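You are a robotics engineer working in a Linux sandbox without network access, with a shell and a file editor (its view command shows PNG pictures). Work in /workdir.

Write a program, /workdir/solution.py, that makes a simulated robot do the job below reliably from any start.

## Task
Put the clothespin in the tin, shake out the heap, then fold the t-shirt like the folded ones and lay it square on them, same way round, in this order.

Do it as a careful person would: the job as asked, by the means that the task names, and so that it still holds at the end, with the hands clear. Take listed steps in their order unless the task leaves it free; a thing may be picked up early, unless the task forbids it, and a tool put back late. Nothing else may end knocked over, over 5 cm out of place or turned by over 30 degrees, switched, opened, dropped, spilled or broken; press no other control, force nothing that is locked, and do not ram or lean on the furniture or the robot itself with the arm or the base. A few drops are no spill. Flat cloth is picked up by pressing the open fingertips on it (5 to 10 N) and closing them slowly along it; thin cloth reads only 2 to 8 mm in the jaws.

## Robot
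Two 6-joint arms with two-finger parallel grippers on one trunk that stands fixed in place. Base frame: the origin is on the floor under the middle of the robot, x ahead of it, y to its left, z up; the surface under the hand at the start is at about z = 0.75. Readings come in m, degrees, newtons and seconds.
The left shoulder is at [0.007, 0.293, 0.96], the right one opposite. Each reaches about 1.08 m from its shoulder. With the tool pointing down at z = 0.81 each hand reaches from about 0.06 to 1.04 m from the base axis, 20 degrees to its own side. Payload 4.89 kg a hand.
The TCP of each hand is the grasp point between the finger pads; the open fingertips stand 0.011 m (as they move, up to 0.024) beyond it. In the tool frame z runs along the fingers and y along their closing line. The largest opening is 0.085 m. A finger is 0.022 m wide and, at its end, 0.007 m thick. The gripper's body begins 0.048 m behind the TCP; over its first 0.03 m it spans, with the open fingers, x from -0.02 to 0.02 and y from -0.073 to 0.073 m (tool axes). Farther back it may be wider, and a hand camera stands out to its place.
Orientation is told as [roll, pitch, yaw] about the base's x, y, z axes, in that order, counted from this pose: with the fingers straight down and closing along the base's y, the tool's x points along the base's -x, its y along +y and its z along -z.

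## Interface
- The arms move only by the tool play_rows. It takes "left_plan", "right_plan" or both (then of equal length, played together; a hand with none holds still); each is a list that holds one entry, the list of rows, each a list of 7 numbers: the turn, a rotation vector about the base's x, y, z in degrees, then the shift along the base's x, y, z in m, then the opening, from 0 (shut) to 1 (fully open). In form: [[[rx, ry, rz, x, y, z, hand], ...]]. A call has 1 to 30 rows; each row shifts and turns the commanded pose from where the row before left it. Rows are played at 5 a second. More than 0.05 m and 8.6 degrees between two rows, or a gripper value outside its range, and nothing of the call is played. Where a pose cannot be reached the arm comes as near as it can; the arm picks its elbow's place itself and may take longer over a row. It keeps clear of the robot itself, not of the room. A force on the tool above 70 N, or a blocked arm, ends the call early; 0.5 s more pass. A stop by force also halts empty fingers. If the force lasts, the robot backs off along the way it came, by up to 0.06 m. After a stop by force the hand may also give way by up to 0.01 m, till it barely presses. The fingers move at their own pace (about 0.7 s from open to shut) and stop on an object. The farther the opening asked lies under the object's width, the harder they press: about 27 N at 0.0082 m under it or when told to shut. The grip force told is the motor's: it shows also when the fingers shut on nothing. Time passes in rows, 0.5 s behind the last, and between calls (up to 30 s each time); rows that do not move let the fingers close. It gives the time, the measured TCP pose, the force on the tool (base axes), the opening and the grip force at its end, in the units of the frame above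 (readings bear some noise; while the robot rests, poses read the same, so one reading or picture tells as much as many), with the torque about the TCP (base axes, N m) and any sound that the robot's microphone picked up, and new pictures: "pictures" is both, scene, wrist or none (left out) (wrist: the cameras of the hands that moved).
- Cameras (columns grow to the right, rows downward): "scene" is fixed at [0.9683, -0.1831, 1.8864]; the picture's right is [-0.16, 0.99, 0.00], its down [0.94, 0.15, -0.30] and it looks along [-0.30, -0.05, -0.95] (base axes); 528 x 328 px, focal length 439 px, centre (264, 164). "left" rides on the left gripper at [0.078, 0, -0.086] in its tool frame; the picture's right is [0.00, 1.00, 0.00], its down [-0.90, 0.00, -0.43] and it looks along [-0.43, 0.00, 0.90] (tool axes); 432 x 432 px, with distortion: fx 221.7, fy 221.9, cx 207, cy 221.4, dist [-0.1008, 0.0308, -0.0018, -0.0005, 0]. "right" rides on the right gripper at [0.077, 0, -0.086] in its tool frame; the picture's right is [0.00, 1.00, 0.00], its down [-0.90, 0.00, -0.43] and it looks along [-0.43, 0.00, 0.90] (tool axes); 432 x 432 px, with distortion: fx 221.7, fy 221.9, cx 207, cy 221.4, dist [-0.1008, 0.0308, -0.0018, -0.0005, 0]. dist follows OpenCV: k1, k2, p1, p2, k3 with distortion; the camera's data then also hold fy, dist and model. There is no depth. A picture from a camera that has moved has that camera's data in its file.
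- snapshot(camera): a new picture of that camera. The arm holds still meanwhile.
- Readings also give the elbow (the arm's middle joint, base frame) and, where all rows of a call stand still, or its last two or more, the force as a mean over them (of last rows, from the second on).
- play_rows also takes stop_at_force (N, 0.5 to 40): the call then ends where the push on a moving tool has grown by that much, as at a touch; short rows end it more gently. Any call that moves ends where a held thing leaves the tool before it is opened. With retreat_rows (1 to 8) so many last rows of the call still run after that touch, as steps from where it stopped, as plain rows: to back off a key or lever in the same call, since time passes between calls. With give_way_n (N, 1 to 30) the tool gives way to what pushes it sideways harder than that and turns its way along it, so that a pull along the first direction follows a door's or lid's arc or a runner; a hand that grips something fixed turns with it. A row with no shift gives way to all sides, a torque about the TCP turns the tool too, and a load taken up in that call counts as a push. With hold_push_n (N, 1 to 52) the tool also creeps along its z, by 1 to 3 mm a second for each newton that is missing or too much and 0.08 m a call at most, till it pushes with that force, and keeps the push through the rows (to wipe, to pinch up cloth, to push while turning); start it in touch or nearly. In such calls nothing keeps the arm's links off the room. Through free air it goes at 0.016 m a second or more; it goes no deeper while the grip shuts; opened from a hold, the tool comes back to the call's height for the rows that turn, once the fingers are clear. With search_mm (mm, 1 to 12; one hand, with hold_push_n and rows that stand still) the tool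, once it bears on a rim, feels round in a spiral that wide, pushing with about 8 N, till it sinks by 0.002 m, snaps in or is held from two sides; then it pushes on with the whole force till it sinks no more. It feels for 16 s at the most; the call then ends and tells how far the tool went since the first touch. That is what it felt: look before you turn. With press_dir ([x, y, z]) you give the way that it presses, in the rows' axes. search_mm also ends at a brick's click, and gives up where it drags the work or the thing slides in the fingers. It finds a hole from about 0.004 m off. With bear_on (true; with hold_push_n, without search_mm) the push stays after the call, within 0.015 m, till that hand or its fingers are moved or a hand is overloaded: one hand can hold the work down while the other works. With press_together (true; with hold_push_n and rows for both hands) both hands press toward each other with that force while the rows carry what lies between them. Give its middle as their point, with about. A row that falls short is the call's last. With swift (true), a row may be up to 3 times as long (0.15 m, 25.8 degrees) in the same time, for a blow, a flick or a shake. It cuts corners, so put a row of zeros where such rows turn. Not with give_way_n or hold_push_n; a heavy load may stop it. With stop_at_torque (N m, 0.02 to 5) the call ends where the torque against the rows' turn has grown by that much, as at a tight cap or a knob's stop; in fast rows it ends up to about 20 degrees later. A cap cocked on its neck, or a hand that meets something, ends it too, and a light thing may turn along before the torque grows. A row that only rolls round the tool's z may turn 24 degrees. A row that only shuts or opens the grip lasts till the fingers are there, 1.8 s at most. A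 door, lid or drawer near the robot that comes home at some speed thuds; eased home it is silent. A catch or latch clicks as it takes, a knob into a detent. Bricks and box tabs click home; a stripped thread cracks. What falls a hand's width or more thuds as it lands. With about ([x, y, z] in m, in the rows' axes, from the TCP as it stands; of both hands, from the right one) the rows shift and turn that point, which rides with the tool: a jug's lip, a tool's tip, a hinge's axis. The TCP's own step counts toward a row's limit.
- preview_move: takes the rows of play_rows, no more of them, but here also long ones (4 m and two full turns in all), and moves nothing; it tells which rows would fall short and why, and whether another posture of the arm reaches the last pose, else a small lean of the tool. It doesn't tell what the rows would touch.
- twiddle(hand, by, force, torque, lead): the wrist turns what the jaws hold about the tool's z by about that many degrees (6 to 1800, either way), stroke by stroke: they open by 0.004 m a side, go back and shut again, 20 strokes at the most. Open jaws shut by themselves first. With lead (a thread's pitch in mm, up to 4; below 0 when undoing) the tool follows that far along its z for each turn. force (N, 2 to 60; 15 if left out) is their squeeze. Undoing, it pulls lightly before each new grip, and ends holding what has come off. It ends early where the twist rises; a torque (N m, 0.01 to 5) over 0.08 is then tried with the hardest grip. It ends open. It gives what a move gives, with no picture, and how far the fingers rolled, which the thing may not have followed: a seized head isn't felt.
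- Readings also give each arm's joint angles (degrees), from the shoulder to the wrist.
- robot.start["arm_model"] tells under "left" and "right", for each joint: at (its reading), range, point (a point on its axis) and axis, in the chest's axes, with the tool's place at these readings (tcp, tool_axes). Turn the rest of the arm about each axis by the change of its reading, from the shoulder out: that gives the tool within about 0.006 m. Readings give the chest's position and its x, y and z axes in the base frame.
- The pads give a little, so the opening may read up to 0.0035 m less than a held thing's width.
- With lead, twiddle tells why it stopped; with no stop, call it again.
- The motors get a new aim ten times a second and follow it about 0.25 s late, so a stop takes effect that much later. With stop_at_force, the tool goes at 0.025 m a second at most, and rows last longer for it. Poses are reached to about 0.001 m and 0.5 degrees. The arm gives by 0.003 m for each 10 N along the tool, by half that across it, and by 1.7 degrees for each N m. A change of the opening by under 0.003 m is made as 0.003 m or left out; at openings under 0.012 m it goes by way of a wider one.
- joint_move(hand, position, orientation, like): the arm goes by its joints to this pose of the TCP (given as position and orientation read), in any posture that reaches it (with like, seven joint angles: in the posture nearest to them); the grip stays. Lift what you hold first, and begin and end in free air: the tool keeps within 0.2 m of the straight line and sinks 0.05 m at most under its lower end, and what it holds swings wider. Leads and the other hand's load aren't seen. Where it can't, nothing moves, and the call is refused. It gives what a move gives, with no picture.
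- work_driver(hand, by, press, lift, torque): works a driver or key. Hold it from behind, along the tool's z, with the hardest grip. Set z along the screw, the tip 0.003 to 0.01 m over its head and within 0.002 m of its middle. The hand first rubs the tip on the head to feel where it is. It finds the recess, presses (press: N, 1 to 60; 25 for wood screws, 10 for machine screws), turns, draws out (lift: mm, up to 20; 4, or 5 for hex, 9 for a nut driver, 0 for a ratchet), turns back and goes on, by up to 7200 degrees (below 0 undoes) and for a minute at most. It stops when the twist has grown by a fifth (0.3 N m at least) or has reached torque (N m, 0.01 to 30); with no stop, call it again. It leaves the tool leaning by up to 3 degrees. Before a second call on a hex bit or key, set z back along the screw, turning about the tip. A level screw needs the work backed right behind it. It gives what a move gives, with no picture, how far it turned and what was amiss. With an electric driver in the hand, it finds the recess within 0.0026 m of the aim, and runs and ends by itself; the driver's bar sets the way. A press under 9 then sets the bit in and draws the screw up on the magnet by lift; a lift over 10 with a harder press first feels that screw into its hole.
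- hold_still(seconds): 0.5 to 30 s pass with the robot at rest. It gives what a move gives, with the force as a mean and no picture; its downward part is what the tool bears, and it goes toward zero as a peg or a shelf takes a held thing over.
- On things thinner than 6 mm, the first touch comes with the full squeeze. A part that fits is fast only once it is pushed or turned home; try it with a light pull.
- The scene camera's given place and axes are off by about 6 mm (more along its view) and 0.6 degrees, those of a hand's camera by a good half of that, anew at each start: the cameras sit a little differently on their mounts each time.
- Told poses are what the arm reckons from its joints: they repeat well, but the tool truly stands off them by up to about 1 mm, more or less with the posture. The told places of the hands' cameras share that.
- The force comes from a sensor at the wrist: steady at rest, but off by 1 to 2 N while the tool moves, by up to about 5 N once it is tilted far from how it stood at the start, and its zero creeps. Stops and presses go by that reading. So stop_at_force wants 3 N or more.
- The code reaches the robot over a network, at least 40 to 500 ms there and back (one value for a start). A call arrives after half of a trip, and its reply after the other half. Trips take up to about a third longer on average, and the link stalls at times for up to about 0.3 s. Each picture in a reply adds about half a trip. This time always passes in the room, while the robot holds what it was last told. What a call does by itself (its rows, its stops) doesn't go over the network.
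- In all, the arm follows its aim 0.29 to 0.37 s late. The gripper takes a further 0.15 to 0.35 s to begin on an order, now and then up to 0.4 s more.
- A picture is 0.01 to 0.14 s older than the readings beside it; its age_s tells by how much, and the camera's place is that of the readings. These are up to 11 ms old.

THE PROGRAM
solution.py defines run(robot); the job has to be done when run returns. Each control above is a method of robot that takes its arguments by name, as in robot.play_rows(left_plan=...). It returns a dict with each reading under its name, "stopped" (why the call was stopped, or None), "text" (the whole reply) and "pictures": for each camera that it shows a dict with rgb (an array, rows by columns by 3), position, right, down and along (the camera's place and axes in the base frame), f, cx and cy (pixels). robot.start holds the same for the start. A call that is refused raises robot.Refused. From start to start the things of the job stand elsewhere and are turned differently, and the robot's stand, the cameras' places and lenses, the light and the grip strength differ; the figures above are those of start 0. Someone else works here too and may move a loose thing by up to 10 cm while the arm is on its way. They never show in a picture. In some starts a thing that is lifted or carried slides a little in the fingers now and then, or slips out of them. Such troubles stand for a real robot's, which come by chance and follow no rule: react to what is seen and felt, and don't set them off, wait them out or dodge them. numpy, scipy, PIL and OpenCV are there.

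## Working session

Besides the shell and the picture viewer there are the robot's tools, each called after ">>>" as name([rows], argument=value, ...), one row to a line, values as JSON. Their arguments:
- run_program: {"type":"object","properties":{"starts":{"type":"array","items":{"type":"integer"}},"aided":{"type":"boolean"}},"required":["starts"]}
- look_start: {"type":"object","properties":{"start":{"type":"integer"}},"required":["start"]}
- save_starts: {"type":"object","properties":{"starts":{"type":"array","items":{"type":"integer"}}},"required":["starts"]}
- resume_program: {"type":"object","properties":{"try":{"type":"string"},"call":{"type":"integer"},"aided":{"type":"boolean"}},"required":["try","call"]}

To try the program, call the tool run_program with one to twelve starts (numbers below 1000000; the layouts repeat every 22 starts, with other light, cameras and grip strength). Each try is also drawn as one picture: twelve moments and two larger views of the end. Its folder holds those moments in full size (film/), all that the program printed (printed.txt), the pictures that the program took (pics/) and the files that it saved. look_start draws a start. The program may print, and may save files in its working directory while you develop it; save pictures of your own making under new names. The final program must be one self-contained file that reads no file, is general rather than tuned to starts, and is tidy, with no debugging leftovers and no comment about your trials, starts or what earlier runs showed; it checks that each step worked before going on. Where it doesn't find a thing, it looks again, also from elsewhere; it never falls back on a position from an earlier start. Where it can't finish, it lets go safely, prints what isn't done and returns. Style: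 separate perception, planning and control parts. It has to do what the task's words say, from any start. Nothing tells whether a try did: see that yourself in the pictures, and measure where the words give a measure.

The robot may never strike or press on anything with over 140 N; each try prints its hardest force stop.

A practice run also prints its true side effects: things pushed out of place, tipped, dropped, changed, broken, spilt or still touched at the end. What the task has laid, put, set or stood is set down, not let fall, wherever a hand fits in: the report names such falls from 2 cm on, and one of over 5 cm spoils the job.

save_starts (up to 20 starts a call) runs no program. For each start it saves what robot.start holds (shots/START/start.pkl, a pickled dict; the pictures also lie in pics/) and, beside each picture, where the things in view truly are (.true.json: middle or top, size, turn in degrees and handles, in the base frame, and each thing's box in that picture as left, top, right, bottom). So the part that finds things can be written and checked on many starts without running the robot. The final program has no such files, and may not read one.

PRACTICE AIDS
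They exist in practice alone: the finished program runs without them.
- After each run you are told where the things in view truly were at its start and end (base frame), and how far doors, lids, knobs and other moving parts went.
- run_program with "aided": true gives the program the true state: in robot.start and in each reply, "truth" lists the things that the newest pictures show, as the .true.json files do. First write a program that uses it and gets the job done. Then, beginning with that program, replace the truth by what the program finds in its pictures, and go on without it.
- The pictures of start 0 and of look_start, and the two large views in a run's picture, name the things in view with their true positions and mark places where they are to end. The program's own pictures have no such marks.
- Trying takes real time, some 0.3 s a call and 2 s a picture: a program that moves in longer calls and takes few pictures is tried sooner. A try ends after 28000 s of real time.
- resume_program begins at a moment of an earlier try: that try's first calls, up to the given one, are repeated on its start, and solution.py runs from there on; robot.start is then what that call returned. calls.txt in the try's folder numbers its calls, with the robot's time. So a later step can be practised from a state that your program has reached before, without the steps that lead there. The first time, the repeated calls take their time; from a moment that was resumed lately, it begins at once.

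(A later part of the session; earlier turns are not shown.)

```bash
cd /workdir; grep -n "^def \|^class \|^    def \|^# ---\|^# ===" work/sol.py
```

```text
26:class Trouble(Exception):
30:def wrap(angle, period=360):
34:def toward(angle):
38:def heading(vector):
43:def distance(a, b):
47:class Axes(namedtuple("Axes", "origin angle")):
50:    def at(self, s, v=0.0):
53:    def local(self, points):
58:class Box(namedtuple("Box", "centre angle length width")):
62:    def axes(self):
65:    def corners(self):
69:    def points(self):
74:    def beyond(self, points):
80:def bounding_box(points):
85:# ---------------------------------------------------------------------------------- perception
87:class View:
95:    def __init__(self, picture, opening=None):
111:    def middle(self):
116:    def pixels(self, points):
131:class Chart:
134:    def __init__(self, view, centre, half, height=0.002, step=0.002):
145:    def disc(self, size):
148:    def morph(self, mask, operation, size):
151:    def depth_in(self, mask):
155:    def against_surroundings(self, tone, size=0.06):
159:    def table(self):
162:    def shirt(self):
165:    def pile(self):
169:    def tin(self):
172:    def vacant(self):
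180:    def blobs(self, mask, least_area):
188:    def whole(self, blob):
191:    def on_table(self, blob, share):
197:def glimpses(view, colour, least_area):
204:def find_peg(view, near, half):
227:def find_tin(view, near, half):
237:def shows_tin_at(view, tin):
245:def shows_peg_in(view, tin):
252:def shows_peg_on_rim(view, tin):
257:def find_pile(view, near, half, height=0.035):
274:def find_shirt(view, near, half, height=0.002):
285:def edges_across(s, v, stations):
291:def fit_box(points, angle, part=(0.1, 0.9)):
309:def outermost(points, angle):
314:def corner_heading(points, corner):
318:def far_ends(points):
325:def third_end(points, ends):
330:def area(points):
334:def find_hem(points):
352:def lies_flat(points, body, fullness):
361:def find_print(view, points):
369:def fit_packet(points, chest, expected):
376:def untidiness(points, packet, pile):
383:def misfit(packet, pile):
388:def shows_edge(view, grip):
398:class Floorplan:
401:    def __init__(self, views, centre):
424:    def overlap(self, outline, angle):
434:# ------------------------------------------------------------------------------------ planning
444:def pose(xy, height, yaw=0.0, lean=(0, 0), gap=OPEN):
448:def moved(start, shift=(0, 0), up=0.0, gap=None):
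455:def raised(start, gap=None):
459:def tip_lead(gap):
465:def tool_frames(poses):
473:def arm_base(hand):
477:class Postures:
482:    def __init__(self, hand, poses):
522:    def balls(self):
527:def unwound(hand, goal):
533:def clearances(one, other):
539:def eased(hand, poses):
559:def nudged(hand, poses):
565:def straight(start, end, count):
569:def rest_pose(hand, clear_of=None):
575:def plan_leg(now, goals):
591:def plan_travel(now, goals):
593:    def stations(hand):
611:def thinned(start, routes):
627:def plan_look(target, height):
642:def strain(hand, spots):
650:def pair_strain(axes, first, second):
657:def cheapest(floorplan, costs):
672:def choose_sites(floorplan, spread, ahead=0):
674:    def cost(angle):
698:def waiting_pose(hand, move):
703:def hover_poses(moves):
709:def deeper(move):
719:def leaving(hand, end, angle, grip):
726:def way_back(hand, move, index):
733:def pinch_options(hand, grip, route):
738:    def variants(lean):
771:def plan_pinches(tasks, orders=None, count=8, room=0.005):
776:    def shared(order):
793:def fold_route(grip, crease, landing, drift=0.0):
809:def lay_route(grip, site, v, outward, profile, slack=0.0):
839:def hem_profile(far):
845:def clear_of_things(grip, floorplan):
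857:def corner_grip(points, corner, floorplan):
863:def plan_hang_by_ends(points, ends, floorplan):
873:def plan_tug(points, floorplan):
884:def plan_take_off(points, pile, top, floorplan):
899:def flat_sites(floorplan, ahead):
901:    def suits(site):
905:    def hands(site, side):
919:def plan_hang_by_hem(hem, corners, face_up, floorplan):
937:def plan_side_fold(points, body, side, half_width, floorplan):
946:    def at_hem(spot):
949:    def task(spot, wider=0.0, drift=0.0):
965:def plan_cross_fold(points, strip, length, floorplan, room=0.005, setbacks=(0, 0.02)):
974:    def task(side, edge, setback):
986:def nearer(box):
991:def plan_twist(packet, goal):
1016:def plan_stacking(packet, level, pile, top, room=0.0):
1023:    def task(side):
1037:def choose_stacking(floorplan, packet, pile, top, room):
1039:    def suits(source, level, target, turns):
1063:def plan_push(pile, goal):
1079:def plan_peg(peg, tin):
1100:# ------------------------------------------------------------------------------------- control
1107:class Arms:
1110:    def __init__(self, robot):
1116:    def opening(self, hand):
1119:    def force(self, hand):
1122:    def measured(self, hand, gap):
1130:    def view(self, hand):
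1134:    def rows(self, routes, step, turn):
1152:    def shortfall(self, routes):
1163:    def first_in_reach(self, plans):
1185:    def follow(self, routes, step=0.045, turn=8.0, **options):
1204:    def progress(self, routes):
1209:    def draw(self, routes, step=0.045):
1220:    def way_to(self, goals):
1234:    def travel(self, goals):
1248:    def go_home(self):
1257:    def approach(self, hand, goal):
1260:    def look(self, target, height):
1268:    def feel_height(self, spot):
1280:    def slide(self, hand, poses):
1288:    def push(self, hand, poses):
1295:    def holds(self, hand):
1298:    def pinch(self, moves, least=0.0012, press=6.5):
1330:    def carry(self, routes, step=0.04):
1334:    def lay(self, moves, step, last_return):
1349:    def pull_taut(self):
1358:    def shake(self, strokes):
1364:    def let_go(self):
1374:# ----------------------------------------------------------------------------------------- job
1376:class Job:
1380:    def __init__(self, robot):
1388:    def locate(self, name, finder, height, near=None, colour=None):
1420:    def look(self, spot, height):
1424:    def see_peg(self, near=None):
1427:    def see_tin(self, near=None):
1430:    def see_pile(self, near=None):
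1433:    def see_shirt(self, height=0.52, level=0.002):
1439:    def attempt(self, step, tries):
1453:    def pick_peg(self, tin):
1482:    def put_peg_in_tin(self):
1506:    def survey(self):
1519:    def hang_and_lay(self, moves, strokes):
1541:    def move_cloth(self, plans):
1549:    def open_out(self):
1583:    def fold_side(self, body, side):
1594:    def fold_across(self, body):
1612:    def fold(self):
1619:    def level(self):
1623:    def see_packet(self):
1636:    def shift_pile(self, goal):
1648:    def restore_pile(self):
1657:    def line_up(self):
1675:    def transfer(self, moves):
1683:    def stack(self):
1700:    def fold_and_stack(self):
1706:    def withdraw(self):
1711:def run(robot):
1714:    def done(name, step, tries):
```

```bash
cd /workdir; sed -n 1,433p work/sol.py
```

```text
"""Put the clothespin in the tin, shake out the heap, fold the t-shirt and lay it on the pile.

Perception lays the hand cameras' pictures out on the table and measures things there.
Planning turns those measures into routes of the fingertips that both arms can follow.
Control plays the routes and checks the grips. The job, at the end, ties the three together.
Lengths are in metres, angles in degrees, all in the base frame.
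"""
import functools
import heapq
import itertools
import re
from collections import namedtuple

import cv2
import numpy as np
from scipy.interpolate import RegularGridInterpolator
from scipy.spatial.transform import Rotation

TABLE = 0.75
OPEN = 0.085
GRAIN = 0.003    # the spacing of the points that stand for the shirt
SIDE = {"left": 1, "right": -1}
OTHER = {"left": "right", "right": "left"}


class Trouble(Exception):
    """A step did not work out."""


def wrap(angle, period=360):
    return (angle + period / 2) % period - period / 2


def toward(angle):
    return np.array([np.cos(np.radians(angle)), np.sin(np.radians(angle))])


def heading(vector):
    vector = np.asarray(vector)
    return np.degrees(np.arctan2(vector[..., 1], vector[..., 0]))


def distance(a, b):
    return np.linalg.norm(np.asarray(a) - b, axis=-1)


class Axes(namedtuple("Axes", "origin angle")):
    """A frame on the table: s runs along the angle and v to the left of it."""

    def at(self, s, v=0.0):
        return self.origin + s * toward(self.angle) + v * toward(self.angle + 90)

    def local(self, points):
        offset = np.asarray(points) - self.origin
        return offset @ toward(self.angle), offset @ toward(self.angle + 90)


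class Box(namedtuple("Box", "centre angle length width")):
    """A rectangle on the table whose length runs along the angle."""

    @property
    def axes(self):
        return Axes(self.centre, self.angle)

    def corners(self):
        return np.array([self.axes.at(s * self.length / 2, v * self.width / 2)
                         for s, v in ((1, 1), (1, -1), (-1, -1), (-1, 1))])

    def points(self):
        s, v = np.meshgrid(*(np.arange(-size / 2, size / 2, GRAIN)
                             for size in (self.length, self.width)))
        return self.axes.at(s.reshape(-1, 1), v.reshape(-1, 1))

    def beyond(self, points):
        """How far each of the points lies outside the rectangle."""
        s, v = self.axes.local(points)
        return np.maximum(abs(s) - self.length / 2, abs(v) - self.width / 2)


def bounding_box(points):
    centre, (a, b), angle = cv2.minAreaRect(points.astype(np.float32))
    return Box(np.array(centre), angle if a > b else angle + 90, max(a, b), min(a, b))


# ---------------------------------------------------------------------------------- perception

class View:
    """A picture as log brightness, redness and blueness relative to the table."""

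    OPEN_FINGERS = [(0, 310), (50, 300), (105, 245), (135, 245), (140, 290), (115, 350),
                    (125, 360), (285, 360), (297, 350), (272, 290), (275, 245), (305, 245),
                    (365, 300), (432, 315), (432, 432), (0, 432)]
    ANY_FINGERS = [(0, 310), (105, 238), (305, 238), (432, 315), (432, 432), (0, 432)]

    def __init__(self, picture, opening=None):
        """The opening is that of the fingers in a hand camera's picture."""
        self.picture = picture
        logs = np.log(cv2.GaussianBlur(picture["rgb"].astype(np.float32), (0, 0), 0.8) + 4)
        red, green, blue = np.moveaxis(logs, 2, 0)
        tones = np.dstack([logs.mean(2), red - green, blue - green])
        self.clear = np.ones(red.shape, np.uint8)
        if opening is not None:
            fingers = self.OPEN_FINGERS if opening > OPEN - 0.004 else self.ANY_FINGERS
            cv2.fillPoly(self.clear, [np.array(fingers)], 0)
        pale = ((self.clear > 0) & (abs(tones[..., 1] - 0.1) < 0.16)
                & (abs(tones[..., 2] + 0.19) < 0.19))
        pale = tones[pale if pale.sum() > 100 else self.clear > 0]
        bright = pale[pale[:, 0] > np.percentile(pale[:, 0], 90) - 0.25]
        self.tones = tones - np.median(bright, 0)

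    def middle(self):
        """The spot on the table that the camera looks at."""
        position, along = np.array(self.picture["position"]), np.array(self.picture["along"])
        return position[:2] + along[:2] * (position[2] - TABLE) / max(-along[2], 0.7)

    def pixels(self, points):
        camera = self.picture
        offset = points - np.asarray(camera["position"])
        depth = np.maximum(offset @ np.asarray(camera["along"]), 1e-3)
        x = offset @ np.asarray(camera["right"]) / depth
        y = offset @ np.asarray(camera["down"]) / depth
        k1, k2, p1, p2, k3 = camera.get("dist", np.zeros(5))
        r2 = np.minimum(x * x + y * y, 4)
        scale = 1 + r2 * (k1 + r2 * (k2 + r2 * k3))
        x, y = (x * scale + 2 * p1 * x * y + p2 * (r2 + 2 * x * x),
                y * scale + 2 * p2 * x * y + p1 * (r2 + 2 * y * y))
        return ((camera["cx"] + camera["f"] * x).astype(np.float32),
                (camera["cy"] + camera.get("fy", camera["f"]) * y).astype(np.float32))


class Chart:
    """A view laid out on a level square of the given half size, at a height over the table."""

    def __init__(self, view, centre, half, height=0.002, step=0.002):
        self.step = step
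        ticks = np.arange(-half, half, step)
        self.xy = np.stack(np.meshgrid(centre[0] + ticks, centre[1] + ticks, indexing="ij"), -1)
        level = np.full(self.xy.shape[:2], TABLE + height)
        columns, rows = view.pixels(np.dstack([self.xy, level]))
        self.seen = cv2.remap(view.clear, columns, rows, cv2.INTER_NEAREST) > 0
        tones = cv2.remap(view.tones, columns, rows, cv2.INTER_LINEAR,
                          borderMode=cv2.BORDER_REPLICATE)
        self.light, self.red, self.blue = np.moveaxis(tones, 2, 0)

    def disc(self, size):
        return cv2.getStructuringElement(cv2.MORPH_ELLIPSE, (int(size / self.step) | 1,) * 2)

    def morph(self, mask, operation, size):
        return cv2.morphologyEx(mask.astype(np.uint8), operation, self.disc(size)) > 0

    def depth_in(self, mask):
        """How far inside the mask each spot lies."""
        return cv2.distanceTransform(mask.astype(np.uint8), cv2.DIST_L2, 5) * self.step

    def against_surroundings(self, tone, size=0.06):
        coarse = np.clip(128 + 100 * tone, 0, 255).astype(np.uint8)
        return tone - (cv2.medianBlur(coarse, int(size / self.step) | 1) - 127.5) / 100

    def table(self):
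        return self.seen & (self.light > -0.9) & (np.hypot(self.red, self.blue) < 0.13)

    def shirt(self):
        return self.seen & (self.blue - self.red > 0.33) & (self.red < -0.15) & (self.blue > -0.06)

    def pile(self):
        return (self.seen & (self.red + self.blue > 0.17) & (self.red > 0.05) & (self.red < 0.42)
                & (self.blue > -0.02) & (self.light > -1.1))

    def tin(self):
        return self.seen & (self.red > 0.33) & (self.red + self.blue > 0.42)

    def vacant(self):
        """Bare table, or the shirt: no thing lies there, not even a thin or a pale one."""
        tone = cv2.GaussianBlur(self.light + 2 * self.red, (0, 0), 0.002 / self.step)
        thin = cv2.morphologyEx(tone, cv2.MORPH_BLACKHAT, self.disc(0.014)) > 0.08
        cloth = sum(self.blobs(self.shirt(), 0.005), np.zeros(thin.shape)) > 0
        shadow = self.morph(cloth, cv2.MORPH_DILATE, 0.04) & (self.blue > -0.25)
        return self.table() & (self.red + self.blue < 0.1) & ~thin | cloth | shadow

    def blobs(self, mask, least_area):
        """The mask's connected parts with their holes filled, the largest first."""
        contours, _ = cv2.findContours(mask.astype(np.uint8), cv2.RETR_EXTERNAL,
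                                       cv2.CHAIN_APPROX_SIMPLE)
        for contour in sorted(contours, key=cv2.contourArea, reverse=True):
            if cv2.contourArea(contour) * self.step ** 2 >= least_area:
                yield cv2.drawContours(np.zeros(mask.shape, np.uint8), [contour], 0, 1, -1) > 0

    def whole(self, blob):
        return self.seen[self.morph(blob, cv2.MORPH_DILATE, 0.012)].all()

    def on_table(self, blob, share):
        ring = (self.morph(blob, cv2.MORPH_DILATE, 0.05) & self.seen & ~self.tin()
                & ~self.morph(blob, cv2.MORPH_DILATE, 0.02))
        return ring.any() and self.table()[ring].mean() > share


def glimpses(view, colour, least_area):
    """The middles of the largest patches of a colour on the table, even of half hidden ones."""
    chart = Chart(view, view.middle(), 0.75, 0.02, 0.004)
    blobs = itertools.islice(chart.blobs(colour(chart), least_area), 3)
    return [chart.xy[blob].mean(0) for blob in blobs if chart.on_table(blob, 0.25)]


def find_peg(view, near, half):
    """The clothespin is warmer than the table; by the tin, only its lack of blue tells it."""
    chart = Chart(view, near, half, 0.01)
    tin = sum(chart.blobs(chart.tin(), 0.004), np.zeros(chart.seen.shape))
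    by_tin, at_tin = (chart.morph(tin, cv2.MORPH_DILATE, size) for size in (0.1, 0.03))
    warm = chart.against_surroundings(chart.red - chart.blue) > 0.085
    yellow = cv2.GaussianBlur(chart.against_surroundings(chart.blue), (0, 0), 1) < -0.05
    wood = chart.seen & np.where(by_tin, yellow & ~chart.tin(), warm)
    for blob in chart.blobs(chart.morph(wood, cv2.MORPH_CLOSE, 0.008), 0.0005):
        box = bounding_box(chart.xy[blob])
        red, blue, light = (tone[blob].mean() for tone in (chart.red, chart.blue, chart.light))
        touches = at_tin[blob].any()
        if touches:
            wooden = box.length > 0.052 and 0 < red < 0.21 and blue < -0.095 and light > -1.2
        else:
            wooden = box.length > 0.06 and 0 < red < 0.125 and blue < -0.04 and light > -0.85
        if (wooden and blue > -0.22 and box.length < 0.11 and 0.011 < box.width < 0.04
                and chart.whole(blob) and chart.on_table(blob, 0.25 if touches else 0.55)):
            axis = np.linalg.eigh(np.cov(chart.xy[blob].T))[1][:, 1]
            return box._replace(angle=heading(axis))
    return None


def find_tin(view, near, half):
    chart = Chart(view, near, half, 0.03)
    for blob in chart.blobs(chart.morph(chart.tin(), cv2.MORPH_CLOSE, 0.008), 0.006):
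        box = bounding_box(chart.xy[blob])
        if (0.1 < box.length < 0.17 and 0.07 < box.width < 0.13 and chart.whole(blob)
                and chart.on_table(blob, 0.3)):
            return box
    return None


def shows_tin_at(view, tin):
    """Whether the part of the tin that the fingers leave in view lies where it is expected."""
    chart = Chart(view, tin.centre, 0.14, 0.03)
    expected = chart.xy[chart.seen & (tin.beyond(chart.xy) < 0)]
    return any(distance(chart.xy[blob].mean(0), expected.mean(0)) < 0.01
               for blob in chart.blobs(chart.tin(), 0.002) if len(expected))


def shows_peg_in(view, tin):
    chart = Chart(view, tin.centre, 0.08, 0.018, 0.001)
    inside = chart.seen & (tin.beyond(chart.xy) < -0.012)
    wood = inside & (chart.red < 0.3) & (chart.blue < 0.02) & (chart.light > -1.1)
    return wood.sum() * chart.step ** 2 > 0.0004


def shows_peg_on_rim(view, tin):
    peg = find_peg(view, tin.centre, 0.16)
    return peg is not None and tin.beyond(peg.centre) < 0 < tin.beyond(peg.corners()).max() - 0.005


def find_pile(view, near, half, height=0.035):
    """The top folded shirt with its rounded rim; the box's angle points to its collar."""
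    chart, rim = Chart(view, near, half, height), 0.008
    for blob in chart.blobs(chart.morph(chart.pile(), cv2.MORPH_OPEN, 0.012), 0.022):
        box = bounding_box(chart.xy[blob])
        if box.length < 0.3 and chart.whole(blob) and chart.on_table(blob, 0.3):
            box = fit_box(chart.xy[blob], box.angle)
            s, v = box.axes.local(chart.xy)
            seams = np.maximum(-chart.against_surroundings(chart.light, 0.02), 0)
            seams[~blob] = 0.1
            middle = (abs(v) < 0.25 * box.width) & (abs(s) < box.length / 2 - 0.006)
            ahead, behind = (seams[middle & (way * s > 0.2 * box.length)].mean() for way in (1, -1))
            return Box(box.centre, wrap(box.angle + (0 if ahead > behind else 180)),
                       box.length + 2 * rim, box.width + 2 * rim)
    return None


def find_shirt(view, near, half, height=0.002):
    """The points that the shirt covers, or None unless all of it is in view."""
    chart = Chart(view, near, half, height, GRAIN)
    for blob in chart.blobs(chart.shirt(), 0.02):
        hue, light = np.median((chart.red + chart.blue)[blob]), np.median(chart.light[blob])
        teal, pale = hue < -0.27, hue > -0.1 and light > -0.25
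        if not (teal or pale) and chart.whole(blob) and chart.on_table(blob, 0.15):
            return chart.xy[blob]
    return None


def edges_across(s, v, stations):
    """The least and the greatest v of the points at each station of s."""
    cuts = [v[abs(s - station) < 0.005] for station in stations]
    return np.array([(cut.min(), cut.max()) if len(cut) else (np.nan, np.nan) for cut in cuts]).T


def fit_box(points, angle, part=(0.1, 0.9)):
    """The box whose long sides follow the outline over the given part of its length."""
    axes = Axes(points.mean(0), angle)
    for _ in range(2):
        s, v = axes.local(points)
        stations = s.min() + np.ptp(s) * np.linspace(*part, 16)
        low, high = edges_across(s, v, stations)
        middle = (low + high) / 2
        slope = np.nanmedian((middle[8:] - middle[:8]) / (stations[8:] - stations[:8]))
        axes = Axes(axes.at(0, np.nanmedian(middle - slope * stations)),
                    axes.angle + np.degrees(np.arctan(slope)))
    width = np.nanmedian(high - low)
    s, v = axes.local(points)
    low, high = edges_across(v, s, width * np.linspace(-0.42, 0.42, 15))
    start, end = np.nanpercentile(low, 25), np.nanpercentile(high, 75)
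    return Box(axes.at((start + end) / 2), axes.angle, end - start, width)


def outermost(points, angle):
    reach = points @ toward(angle)
    return points[reach > reach.max() - 0.002].mean(0)


def corner_heading(points, corner):
    return heading(corner - points[distance(points, corner) < 0.035].mean(0))


def far_ends(points):
    """The two points of the outline that lie farthest apart."""
    hull = cv2.convexHull(points.astype(np.float32))[:, 0]
    spans = distance(hull[:, None], hull)
    return hull[list(np.unravel_index(spans.argmax(), spans.shape))].astype(float)


def third_end(points, ends):
    """The point of the outline that lies farthest from the line through the two ends."""
    return points[abs(Axes(ends[0], heading(ends[1] - ends[0])).local(points)[1]).argmax()]


def area(points):
    return len(points) * GRAIN ** 2


def find_hem(points):
    """Axes in the middle of the hem and its corners, if a whole hem ends the outline."""
    depth, best = 0.09, (0.88, None)
    for angle in range(0, 360, 2):
        s, v = Axes(np.zeros(2), angle).local(points)
        band = v[s < np.percentile(s, 0.5) + depth]
        width = np.ptp(np.percentile(band, [0.5, 99.5]))
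        fill = area(band) / (depth * width)
        if 0.29 < width < 0.36 and fill > best[0] and area(points) > 0.07:
            best = (fill, angle)
    angle = best[1]
    if angle is None:
        return None
    band = points[points @ toward(angle) < (points @ toward(angle)).min() + depth]
    left, right = (outermost(band, angle + side * 135) for side in (1, -1))
    return Axes((left + right) / 2, angle), left, right


def lies_flat(points, body, fullness):
    """Whether the outline is that of a whole shirt: wide, long and full, with even sleeves."""
    s, v = body.axes.local(points)
    top, sleeves = v[s > body.length / 2 - 0.04], np.array([v[s > 0].max(), -v[s > 0].min()])
    return (body.width > 0.3 and 1.23 < body.length / body.width < 1.45 and abs(top.mean()) < 0.035
            and sleeves.min() > 0.56 * body.width and np.ptp(sleeves) < 0.15 * body.width
            and area(points) > fullness * body.length * body.width)


def find_print(view, points):
    """The middle of the print on the shirt's chest, or None if that does not show."""
    chart = Chart(view, points.mean(0), 0.3, 0.02, GRAIN)
    cloth = next(chart.blobs(chart.shirt(), 0.012), np.zeros_like(chart.seen))
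    red = chart.xy[chart.morph(cloth, cv2.MORPH_ERODE, 0.02) & (chart.red > 0.1)]
    return np.median(red, 0) if area(red) > 0.001 else None


def fit_packet(points, chest, expected):
    """The folded shirt's box, pointing to the collar: away from the print, about as expected."""
    box = bounding_box(points)
    collar = heading(box.centre - chest + 0.015 * toward(expected))
    return fit_box(points, box.angle + 90 * round((collar - box.angle) / 90))


def untidiness(points, packet, pile):
    """The packet's worst flaw in size, fullness or what sticks out; a neat one has 1 at most."""
    return max(abs(packet.length - pile.length) / 0.024, abs(packet.width - pile.width) / 0.024,
               (1 - area(points) / packet.length / packet.width) / 0.08,
               np.percentile(packet.beyond(points), 99.9) / 0.014)


def misfit(packet, pile):
    """How far the packet's edges lie from the pile's at the most."""
    return np.abs(pile.axes.local(pile.centre + packet.corners() - pile.corners())).max()


def shows_edge(view, grip):
    """Whether the cloth still lies where the grip expects it: under it, and not beyond."""
    chart = Chart(view, grip.point, 0.09, grip.thickness)
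    s, v = Axes(grip.point, grip.heading).local(chart.xy)
    line = chart.seen & (abs(v) < 0.004)
    under = ~chart.table()[line & (abs(s) < 0.008)]
    beyond = chart.shirt()[line & (abs(s - grip.depth - 0.022) < 0.016)]
    return under.sum() >= 0.3 * len(under) and beyond.sum() <= 0.85 * len(beyond)


class Floorplan:
    """The room that a fingertip has at each spot, and how much the spot is in the shirt's way."""

    def __init__(self, views, centre):
        free, nearest = False, np.inf
        for view in views:
            chart = Chart(view, centre, 0.6, 0.0)
            camera = view.picture["position"]
            far = np.hypot(distance(chart.xy, camera[:2]), camera[2] - TABLE)
            closer = chart.morph(chart.seen, cv2.MORPH_ERODE, 0.02) & (far < nearest)
            free, nearest = np.where(closer, chart.vacant(), free), np.where(closer, far, nearest)
        bare = next(chart.blobs(chart.morph(free, cv2.MORPH_OPEN, 0.02), 0.1), None)
        if bare is None:
            raise Trouble("no free table is to be seen")
        table = cv2.fillConvexPoly(np.zeros(bare.shape, np.uint8),
                                   cv2.convexHull(np.argwhere(bare)[:, ::-1].astype(np.int32)), 1)
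        inland = chart.depth_in(table) - chart.depth_in(table == 0)
        things = chart.blobs((inland > 0.015) & ~free & np.isfinite(nearest), 0.00008)
        room = chart.depth_in(sum(things, np.zeros(bare.shape)) == 0)
        self.room = RegularGridInterpolator((chart.xy[:, 0, 0], chart.xy[0, :, 1]),
                                            np.minimum(room, inland + 0.018),
                                            bounds_error=False, fill_value=0.0)
        self.xy, self.step = chart.xy[::4, ::4], 4 * chart.step
        self.crowding = sum(weight * np.clip(1 - gap[::4, ::4] / 0.035, 0, 1) ** 2
                            for weight, gap in ((1, inland), (2, room)))

    def overlap(self, outline, angle):
        """For each spot, the crowded area under the outline (s, v) laid there at this angle."""
        corners = np.array([Axes(np.zeros(2), angle).at(s, v) for s, v in outline]) / self.step
        half = int(abs(corners).max()) + 1
        stamp = cv2.fillPoly(np.zeros((2 * half + 1,) * 2, np.float32),
                             [np.round(corners[:, ::-1] + half).astype(np.int32)], 1)
        free = cv2.filter2D(1 - self.crowding, -1, stamp, borderType=cv2.BORDER_CONSTANT)
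        return (stamp.sum() - free) * self.step ** 2
```

```bash
cd /workdir; sed -n 690,1100p work/sol.py
```

```text
# `keeps` tells for each pose how much of the grip's turn is added to them. The lean that the
# hand has at the pinch falls off by the share `fade` from pose to pose.
Route = namedtuple("Route", "poses keeps fade", defaults=(1 / 6,))
Move = namedtuple("Move", "grip hover touch shut carry leave keeps")

PINCH_LEANS = (0, 10, -10, 20, -20, 28, -28, 35, -35, 42, -42, 48, -48)


def waiting_pose(hand, move):
    """Where a hand waits while the other one makes the move."""
    return rest_pose(hand, max([move.hover, *move.carry], key=lambda p: SIDE[hand] * p[1]))


def hover_poses(moves):
    """Where both hands stand before the moves."""
    return {hand: moves[hand].hover if hand in moves else waiting_pose(hand, moves[OTHER[hand]])
            for hand in SIDE}


def deeper(move):
    """The move with the inner finger farther on the cloth, and the outer one where it was."""
    by = move.grip.depth / 4
    inward = -by * toward(move.grip.heading)
    return move._replace(touch=moved(move.touch, inward / 2, gap=move.touch[GAP] + by),
                         shut=moved(move.shut, inward),
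                         carry=move.carry + np.outer(move.keeps, np.pad(inward, (0, 5))),
                         leave=moved(move.leave, move.keeps[-1] * inward))


def leaving(hand, end, angle, grip):
    """The fingers open while they draw on at the angle, so that the pinch falls flat."""
    far = 0.03 if Postures(hand, moved(end, 0.03 * toward(angle), 0.035)[None]).fits[0] else 0.012
    return [moved(end, s * toward(angle), up, grip.depth + 0.003) for s, up in
            ((0.003, 0.002), (0.006, 0.003), (0.01, 0.004), (far, 0.035), (far, 0.1))]


def way_back(hand, move, index):
    """From this pose of the carry, the cloth is laid back where it was taken from."""
    end = moved(move.shut, 0.015 * toward(move.grip.heading), 0.008)
    return nudged(hand, [*move.carry[:index][::-1], end,
                         *leaving(hand, end, move.grip.heading, move.grip)])


def pinch_options(hand, grip, route):
    """The ways in which a hand can pinch at the grip and follow the route, with their costs.

    To make room, a hand may do without the route's lean, or keep its own lean for longer.
    """
    def variants(lean):
        yield 0, 1, route.fade
        if abs(lean) > 20 and route.fade:
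            yield 0.5, 1, route.fade / 2
        if route.poses[:, LEAN].any():
            yield 2, 0, route.fade

    choices = sorted(((turn ** 2 + lean ** 2) / 25 ** 2 + extra, turn, lean, flip, slant, fade)
                     for turn in grip.turns for lean in PINCH_LEANS for flip in (90, -90)
                     for extra, slant, fade in variants(lean))
    gap = grip.depth + 0.016
    for cost, turn, lean, flip, slant, fade in choices:
        outward = grip.heading + turn
        height = grip.thickness + 0.011 * abs(np.sin(np.radians(lean)))
        shut = unwound(hand, pose(grip.point, height, outward + flip,
                                  lean * toward(outward + 90), 0))
        touch = moved(shut, toward(outward) * gap / 2, gap=gap)
        if not Postures(hand, np.array([touch, shut])).fits.all():
            continue
        carry = route.poses.copy()
        carry[:, YAW] += shut[YAW] - outward + turn * route.keeps
        carry[:, LEAN] *= slant
        shares = np.maximum(1 - fade * np.arange(1, len(carry) + 1), 0)
        carry[:, LEAN] += np.outer(shares, shut[LEAN])
        leave = leaving(hand, carry[-1], heading(carry[-1] - carry[-2]), grip)
        poses = eased(hand, [moved(touch, up=0.08), touch, shut, *carry, *leave])
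        if poses is not None:
            move = Move(grip, poses[0], touch, shut, *np.split(poses[3:], [len(carry)]),
                        route.keeps)
            cost += (distance(move.carry[:, LEAN], carry[:, LEAN]).max() / 50) ** 2
            yield cost, move, Postures(hand, poses)


def plan_pinches(tasks, orders=None, count=8, room=0.005):
    """Shares out one or two (grip, route) tasks; yields {hand: move}, the best first.

    The last few plans leave much more room between the arms, in case the robot asks for that.
    """
    def shared(order):
        bias = sum(0.3 * distance(task[0].point, arm_base(h)) for h, task in zip(order, tasks))
        options = [list(itertools.islice(pinch_options(hand, *task), 30))
                   for hand, task in zip(order, tasks)]
        for choice in sorted(itertools.product(*options), key=lambda c: sum(o[0] for o in c)):
            costs, moves, postures = zip(*choice)
            between = clearances(*postures).min() if len(moves) > 1 else np.inf
            if between > room:
                yield bias + sum(costs), between, dict(zip(order, moves))

    orders = orders or itertools.permutations(SIDE, len(tasks))
    plans = heapq.merge(*map(shared, orders), key=lambda plan: plan[0])
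    yield from (moves for _, _, moves in itertools.islice(plans, count))
    yield from itertools.islice((moves for _, between, moves in plans if between > room + 0.035),
                                count // 2)


def fold_route(grip, crease, landing, drift=0.0):
    """An arc that takes the grip over to its mirror image; the crease's s points to the grip.

    The arc's top is flat and low, so that the sleeves cannot swing out under the cloth. It ends
    by the drift along the crease. An edge too short to be turned over is drawn in to the crease.
    """
    out, along = crease.local(grip.point)
    radius = max(out, (out + grip.depth + 0.004) / 2)
    shares = np.linspace(0, 1, 7)[1:]
    poses = [pose(crease.at(out - 2 * radius * way, along + drift * way),
                  0.004 + (landing - 0.004) * t + min(0.75 * radius * np.sin(np.pi * t), 0.068),
                  grip.heading, 30 * t * toward(crease.angle), 0)
             for t, way in zip(shares, (1 - np.cos(np.pi * shares)) / 2)]
    return Route(np.array(poses), 1 - 2 * shares)


def lay_route(grip, site, v, outward, profile, slack=0.0):
    """Up from the grip, then along the site through the profile's (s, height, lean)."""
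    yaw = grip.heading + wrap(outward - grip.heading)
    poses = [pose(site.at(s, v), height, yaw, lean * toward(site.angle), 0)
             for s, height, lean in profile]
    poses[0][:2] = site.at(profile[0][0], v - np.sign(v) * slack / 2)
    lift = pose(grip.point, 0.06, grip.heading, gap=0)
    rise = straight(lift, poses[0], 4)[:3]
    rise[:, 2] += (poses[0][2] - lift[2]) * np.array([0.2, 0.25, 0.2])
    return Route(np.vstack([lift, rise, poses]), np.r_[1, 0.75, 0.5, 0.25, np.zeros(len(poses))])


HANG = 4    # the pose of a lay route at which the cloth hangs free

# The shirt is laid out twice. Hung from the sleeves and drawn forward, it shows its hem;
# hung from the hem and drawn back, it lies flat.
SLEEVE_SPAN = 0.38
SLEEVE_PROFILE = [(0.0, 0.43, 0), (-0.1, 0.33, 0), (-0.09, 0.26, 0), (0.07, 0.07, 0),
                  (0.22, 0.02, 0)]
HALF_OPEN = Spread([(-0.08, 0.17), (0.1, 0.17), (0.16, 0.238), (0.24, 0.238)], [(0.23, 0.235)],
                   [(1, [(-0.1, 0.2), (0.22, 0.2)], [(-0.1, -0.2), (0.22, -0.2)])])
FLAT = Spread([(-0.015, 0.09), (-0.005, 0.165), (0.23, 0.165), (0.29, 0.225), (0.34, 0.22),
               (0.42, 0.15), (0.455, 0.07)],
              [(0.02, 0.18), (0.28, 0.238), (0.33, 0.238), (0.445, 0.075)],
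              [(1, [(0.03, 0.145), (0.4, 0.145)], [(0.03, -0.145), (0.4, -0.145)]),
               (0.3, [(0.03, 0.135)], [(0.31, 0.195), (0.31, -0.01)]),
               (0.3, [(0.03, -0.135)], [(0.31, -0.195), (0.31, 0.01)]),
               (2, [(0.39, 0.07), (-0.025, 0.07)], [(0.39, -0.07), (-0.025, -0.07)])])


def hem_profile(far):
    """The collar swings out only just beyond its place, lest it drag what lies there."""
    return [(0.3, 0.46, 0), (far, 0.42, 0), (0.33, 0.31, 0), (0.19, 0.17, 5), (0.1, 0.075, 15),
            (0.03, 0.014, 25)]


def clear_of_things(grip, floorplan):
    """The grip with the turns that keep its outer finger off things, moved inward if need be."""
    for inward in np.arange(0, 0.03, 0.005):
        point = grip.point - inward * toward(grip.heading)
        fingers = [[Axes(point, grip.heading + turn).at(grip.depth + 0.022, v)
                    for v in (-0.011, 0, 0.011)] for turn in grip.turns]
        clear = floorplan.room(fingers).min(1) > 0.015
        if clear.any():
            return grip._replace(point=point, turns=np.array(grip.turns)[clear][:7])
    return grip._replace(point=point)


def corner_grip(points, corner, floorplan):
    outward, depth = corner_heading(points, corner), 0.036
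    return clear_of_things(Grip(corner - depth * toward(outward), outward, depth,
                                (0, 15, -15, 30, -30, 45, -45, 60, -60), 0.002), floorplan)


def plan_hang_by_ends(points, ends, floorplan):
    """Two ends of the cloth go up, and it is drawn out on the free part of the table."""
    grips = [corner_grip(points, end, floorplan) for end in sorted(ends, key=lambda end: -end[1])]
    slack = max(0.02, SLEEVE_SPAN - 0.04 - distance(grips[0].point, grips[1].point))
    for (_, site), count in zip(choose_sites(floorplan, HALF_OPEN), (16, 8, 4, 4, 2, 2, 2, 2)):
        tasks = [(grip, lay_route(grip, site, side * SLEEVE_SPAN / 2, site.angle + side * 90,
                                  SLEEVE_PROFILE, slack)) for grip, side in zip(grips, (1, -1))]
        yield from plan_pinches(tasks, [("left", "right")], count)


def plan_tug(points, floorplan):
    """One hand pulls an end toward the free table, so that the other hand can get at it."""
    goal = next(choose_sites(floorplan, HALF_OPEN))[1].at(0.05)
    for end in sorted(far_ends(points), key=lambda end: distance(end, goal)):
        grip = corner_grip(points, end, floorplan)
        way = toward(heading(goal - grip.point))
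        poses = [pose(grip.point + s * way, 0.02, grip.heading, gap=0) for s in (0.02, 0.14, 0.27)]
        for hand in sorted(SIDE, key=lambda hand: strain(hand, grip.point)):
            yield from plan_pinches([(grip, Route(np.array(poses), np.ones(3)))], [(hand,)], 4)


def plan_take_off(points, pile, top, floorplan):
    """One hand lifts the shirt off the pile by a corner and draws it out on the free table."""
    goal = next(choose_sites(floorplan, HALF_OPEN))[1].at(0.08)
    way = toward(heading(goal - pile.centre))
    for turn in (45, -45, 0, 135, -135, 90, -90, 180):
        grip = corner_grip(points, outermost(points, pile.angle + turn), floorplan)
        beyond = pile.beyond(grip.point)
        if not -0.005 < beyond < 0.06:
            grip = grip._replace(thickness=0.004 + top * (beyond < 0))
            stations = ((grip.point, 0.12), (grip.point, 0.42), (goal - 0.05 * way, 0.42),
                        (goal - 0.05 * way, 0.3), (goal + 0.12 * way, 0.03))
            poses = [pose(spot, height, grip.heading, gap=0) for spot, height in stations]
            yield from plan_pinches([(grip, Route(np.array(poses), np.ones(5)))], count=3)


def flat_sites(floorplan, ahead):
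    """Sites at which both hands can do the cross fold, best those where they fold the sides too."""
    def suits(site):
        strip = Box(site.at(0.215), site.angle, 0.43, 0.175)
        return any(plan_cross_fold(strip.points(), strip, 0.245, floorplan, 0.01, (0,)))

    def hands(site, side):
        outline = np.array([site.at(s, side * v) for s, v in FLAT.outline])
        return len(next(plan_side_fold(outline, site, side, 0.085, floorplan), {}))

    waiting = []
    for rank, (cost, site) in zip(range(200), choose_sites(floorplan, FLAT, ahead)):
        cost += 0.1 * rank
        while waiting and waiting[0][0] <= cost:
            yield heapq.heappop(waiting)[2]
        if suits(site):
            heapq.heappush(waiting, (cost + 3 * (4 - hands(site, 1) - hands(site, -1)), rank, site))
    yield from (site for *_, site in sorted(waiting))


def plan_hang_by_hem(hem, corners, face_up, floorplan):
    """The hem goes up by its corners, and the shirt is laid flat on its face."""
    grips = [Grip(corner + Axes(np.zeros(2), hem.angle).at(0.03, -side * 0.016), hem.angle + 180,
                  0.03, tuple(-side * turn for turn in (0, 15, 30, 45)))
             for corner, side in zip(corners, (1, -1))]
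    grips = [clear_of_things(grip, floorplan) for grip in grips]
    half = distance(grips[0].point, grips[1].point) / 2
    sides = (-1, 1) if face_up else (1, -1)
    for ahead in (0, 180):
        order = [("left" if side * toward(ahead)[0] > 0 else "right") for side in sides]
        for site in itertools.islice(flat_sites(floorplan, ahead), 8):
            for far in (0.44, 0.41):
                outward = site.angle + (0 if face_up else 180)
                tasks = [(grip, lay_route(grip, site, side * half, outward, hem_profile(far), 0.02))
                         for grip, side in zip(grips, sides)]
                yield from plan_pinches(tasks, [order], 3)


def plan_side_fold(points, body, side, half_width, floorplan):
    """What lies beyond the half width on this side of the body's axes is turned in.

    A lone hand takes the cuff first, and a little toward the hem, lest it drag the corner.
    """
    crease = Axes(body.at(0, side * half_width), body.angle + side * 90)
    flap = points[crease.local(points)[0] > 0.012]
    corner, cuff, tip = (outermost(flap, crease.angle + side * turn) for turn in (60, -15, 0))

    def at_hem(spot):
        return body.local(spot)[0] < body.local(points)[0].min() + 0.04

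    def task(spot, wider=0.0, drift=0.0):
        turns = tuple(side * turn for turn in (0, 15, -15, 30, 45 if at_hem(spot) else -30))
        point = Axes(spot, body.angle).at(0.022 * at_hem(spot), -side * 0.028)
        grip = clear_of_things(Grip(point, crease.angle, 0.028, turns), floorplan)
        return grip, fold_route(grip, Axes(crease.at(wider), crease.angle), 0.016, side * drift)

    corner_out, cuff_out = crease.local([corner, cuff])[0] > 0.04
    if corner_out and cuff_out and distance(corner, cuff) > 0.18:
        yield from plan_pinches([task(corner), task(cuff)])
        yield from plan_pinches([task(cuff, 0.004, 0.018)])
    elif corner_out and at_hem(corner):
        yield from plan_pinches([task(corner, -0.005)])
    else:
        yield from plan_pinches([task(cuff if cuff_out else tip)])


def plan_cross_fold(points, strip, length, floorplan, room=0.005, setbacks=(0, 0.02)):
    """The shoulders go over onto the hem, so that the chest lies on top at this length.

    A hand that does not reach its shoulder takes the strip from the side, a setback short of it.
    """
    crease = Axes(strip.axes.at(strip.length / 2 - length - 0.008), strip.angle)
    s, v = strip.axes.local(points)
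    edges = edges_across(s, v, [strip.length / 2 - 0.045])[::-1, 0]

    def task(side, edge, setback):
        across = side * (min(side * edge, strip.width / 2) - 0.022)
        top = s[abs(v - across) < 0.006].max()
        turns = side * np.array((45, 60) if setback else (0, 15, 30, 45, 60))
        grip = Grip(strip.axes.at(top - 0.028 - setback, across), strip.angle, 0.028, turns, 0.002)
        grip = clear_of_things(grip, floorplan)
        return grip, fold_route(grip, crease, 0.022)

    for pair in itertools.product(setbacks, repeat=2):
        yield from plan_pinches(list(map(task, (1, -1), edges, pair)), count=12, room=room)


def nearer(box):
    """The box, a little nearer to the spot that both hands reach best."""
    return box._replace(centre=box.centre + 0.035 * toward(heading((0.55, 0) - box.centre)))


def plan_twist(packet, goal):
    """A hand and the poses in which its open fingertips turn the packet round to the goal."""
    turn = 1.04 * wrap(goal.angle - packet.angle)
    options = []
    for hand, flip, by in itertools.product(SIDE, (90, -90), (turn, turn - np.sign(turn) * 374)):
        start = unwound(hand, pose(packet.centre, 0, packet.angle + flip, gap=0.08))
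        end = pose(goal.centre, 0, start[YAW] + by, gap=0.08)
        poses = np.vstack([start, straight(start, end, 6)])
        poses[1:, :2] = np.vstack([straight(start, end, 4), end, end])[:, :2]
        postures = Postures(hand, poses)
        if postures.fits.all() and (abs(np.diff(postures.roll)) < 180).all():
            cost = (abs(by) / 90 + abs(postures.roll).max() / 200
                    + 2 * distance(goal.centre, arm_base(hand)))
            options.append((cost, hand, poses))
    if not options:
        raise Trouble("no hand can turn the folded shirt")
    return min(options, key=lambda option: option[0])[1:]


# The packet is peeled up by its fold and brushed down on the pile: (s, height, lean) of the grips.
PEEL_PROFILE = [(0.0, 0.04, 5), (0.02, 0.1, 8), (0.07, 0.18, 8), (0.1, 0.27, 8)]
STACK_PROFILE = [(0.19, 0.228, 8), (0.19, 0.2, 8), (0.12, 0.15, 8), (0.045, 0.07, 10),
                 (0, 0.02, 25)]


def plan_stacking(packet, level, pile, top, room=0.0):
    """The hands lift the packet by the corners of its fold and lay it on the pile, collar first."""
    depth = 0.044
    source = Axes(packet.axes.at(depth - packet.length / 2), packet.angle)
    target = Axes(pile.axes.at(depth - 0.007 - packet.length / 2),
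                  packet.angle + wrap(pile.angle - packet.angle))

    def task(side):
        v = side * (packet.width / 2 - 0.025)
        grip = Grip(source.at(0, v), source.angle + 180, depth,
                    (0, -20 * side), level + 0.004)
        up, down = ([pose(axes.at(s, v), base + height, axes.angle + 180,
                          lean * toward(axes.angle), 0) for s, height, lean in profile]
                    for axes, base, profile in ((source, level, PEEL_PROFILE),
                                                (target, top, STACK_PROFILE)))
        poses = np.vstack([up, straight(up[-1], down[0], 3), down[1:]])
        return grip, Route(poses, np.ones(len(poses)), 0)

    return plan_pinches([task(1), task(-1)], [("left", "right")], 12, room)


def choose_stacking(floorplan, packet, pile, top, room):
    """Where the packet and the pile should lie side by side, so that both hands reach them."""
    def suits(source, level, target, turns):
        return all(any(all(distance(move.carry[:, LEAN], 0).max() < 45 for move in moves.values())
                       for moves in plan_stacking(
                           source, level, target._replace(angle=target.angle + turn), top, room))
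                   for turn in turns)

    side = np.sign(pile.axes.local(packet.centre)[1])
    ring = [0.14 * toward(angle) for angle in range(0, 360, 30)]
    cost = (floorplan.overlap(ring, 0) / 0.0005 + (distance(floorplan.xy, packet.centre) / 0.1) ** 2
            + 3 * pair_strain(Axes(floorplan.xy, pile.angle), [(-0.12, 0.07), (0, 0.07)],
                              [(-0.12, -0.07), (0, -0.07)]))
    aside = side * pile.axes.local(floorplan.xy)[1]
    for shift, angle in itertools.product(np.arange(0, 0.45, 0.04), (pile.angle, 0)):
        drawn = pile._replace(centre=Axes(pile.centre, angle).at(0, side * shift))
        costs = {pile.angle: np.where(aside > max(shift + 0.24, 0.28), cost, np.inf)}
        turns = (6, -6) if shift else (0,)    # a pile that is pushed also turns a little
        sites = itertools.islice(cheapest(floorplan, costs), 12 * suits(drawn, top, drawn, turns))
        for _, site in sites:
            turned = packet._replace(centre=site.origin, angle=site.angle)
            if suits(turned, 0, drawn, turns):
                return turned, drawn
    raise Trouble("there is no place where both hands reach the shirt and the pile")


def plan_push(pile, goal):
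    """A hand and the poses in which its open fingers push the pile by its side to the goal."""
    face = goal.angle + 90 * np.sign(goal.axes.local(2 * goal.centre - pile.centre)[1])
    way, flank = toward(face), pile.width / 2 + 0.01
    hands = sorted(SIDE, key=lambda hand: distance(pile.centre + goal.centre, 2 * arm_base(hand)))
    for hand, lean, flip in itertools.product(hands, (25, 15), (0, 180)):
        start = unwound(hand, pose(pile.centre - (flank + 0.025) * way, 0.01, face + flip,
                                   lean * way))
        end = moved(start, goal.centre - pile.centre + 0.025 * way)
        poses = eased(hand, [moved(start, -0.02 * way, 0.1), start, *straight(start, end, 4),
                             moved(end, -0.025 * way), moved(end, -0.04 * way, 0.1)])
        if poses is not None:
            return hand, poses
    raise Trouble("no hand can push the pile")


def plan_peg(peg, tin):
    """A hand, its pose round the peg, and its pose with the peg lying along the tin."""
    options = []
    for hand, flip, lean in itertools.product(SIDE, (0, 180), (0, 10, -10, 20, -20, 30, -30)):
        yaw = unwound(hand, pose(peg.centre, 0, peg.angle + flip))[YAW]
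        turn = wrap(tin.angle - yaw, 180)
        for twist in (turn, turn - np.sign(turn) * 180):
            take = pose(peg.centre, 0.003 + 0.011 * abs(np.sin(np.radians(lean))), yaw,
                        lean * toward(yaw), 0.044)
            put = pose(tin.centre, take[2] - TABLE + 0.006, yaw + twist,
                       lean * toward(yaw + twist), 0)
            path = np.vstack([take, straight(moved(take, up=0.06), moved(put, up=0.06), 4), put])
            postures = Postures(hand, path)
            if postures.fits.all() and (abs(np.diff(postures.roll)) < 180).all():
                cost = abs(lean) / 10 + abs(twist) / 90 + distance(tin.centre, arm_base(hand))
                options.append((cost + abs(yaw) / 200, hand, take, put))
    if not options:
        raise Trouble("no hand reaches both the clothespin and the tin")
    return min(options, key=lambda option: option[0])[1:]


# ------------------------------------------------------------------------------------- control
```

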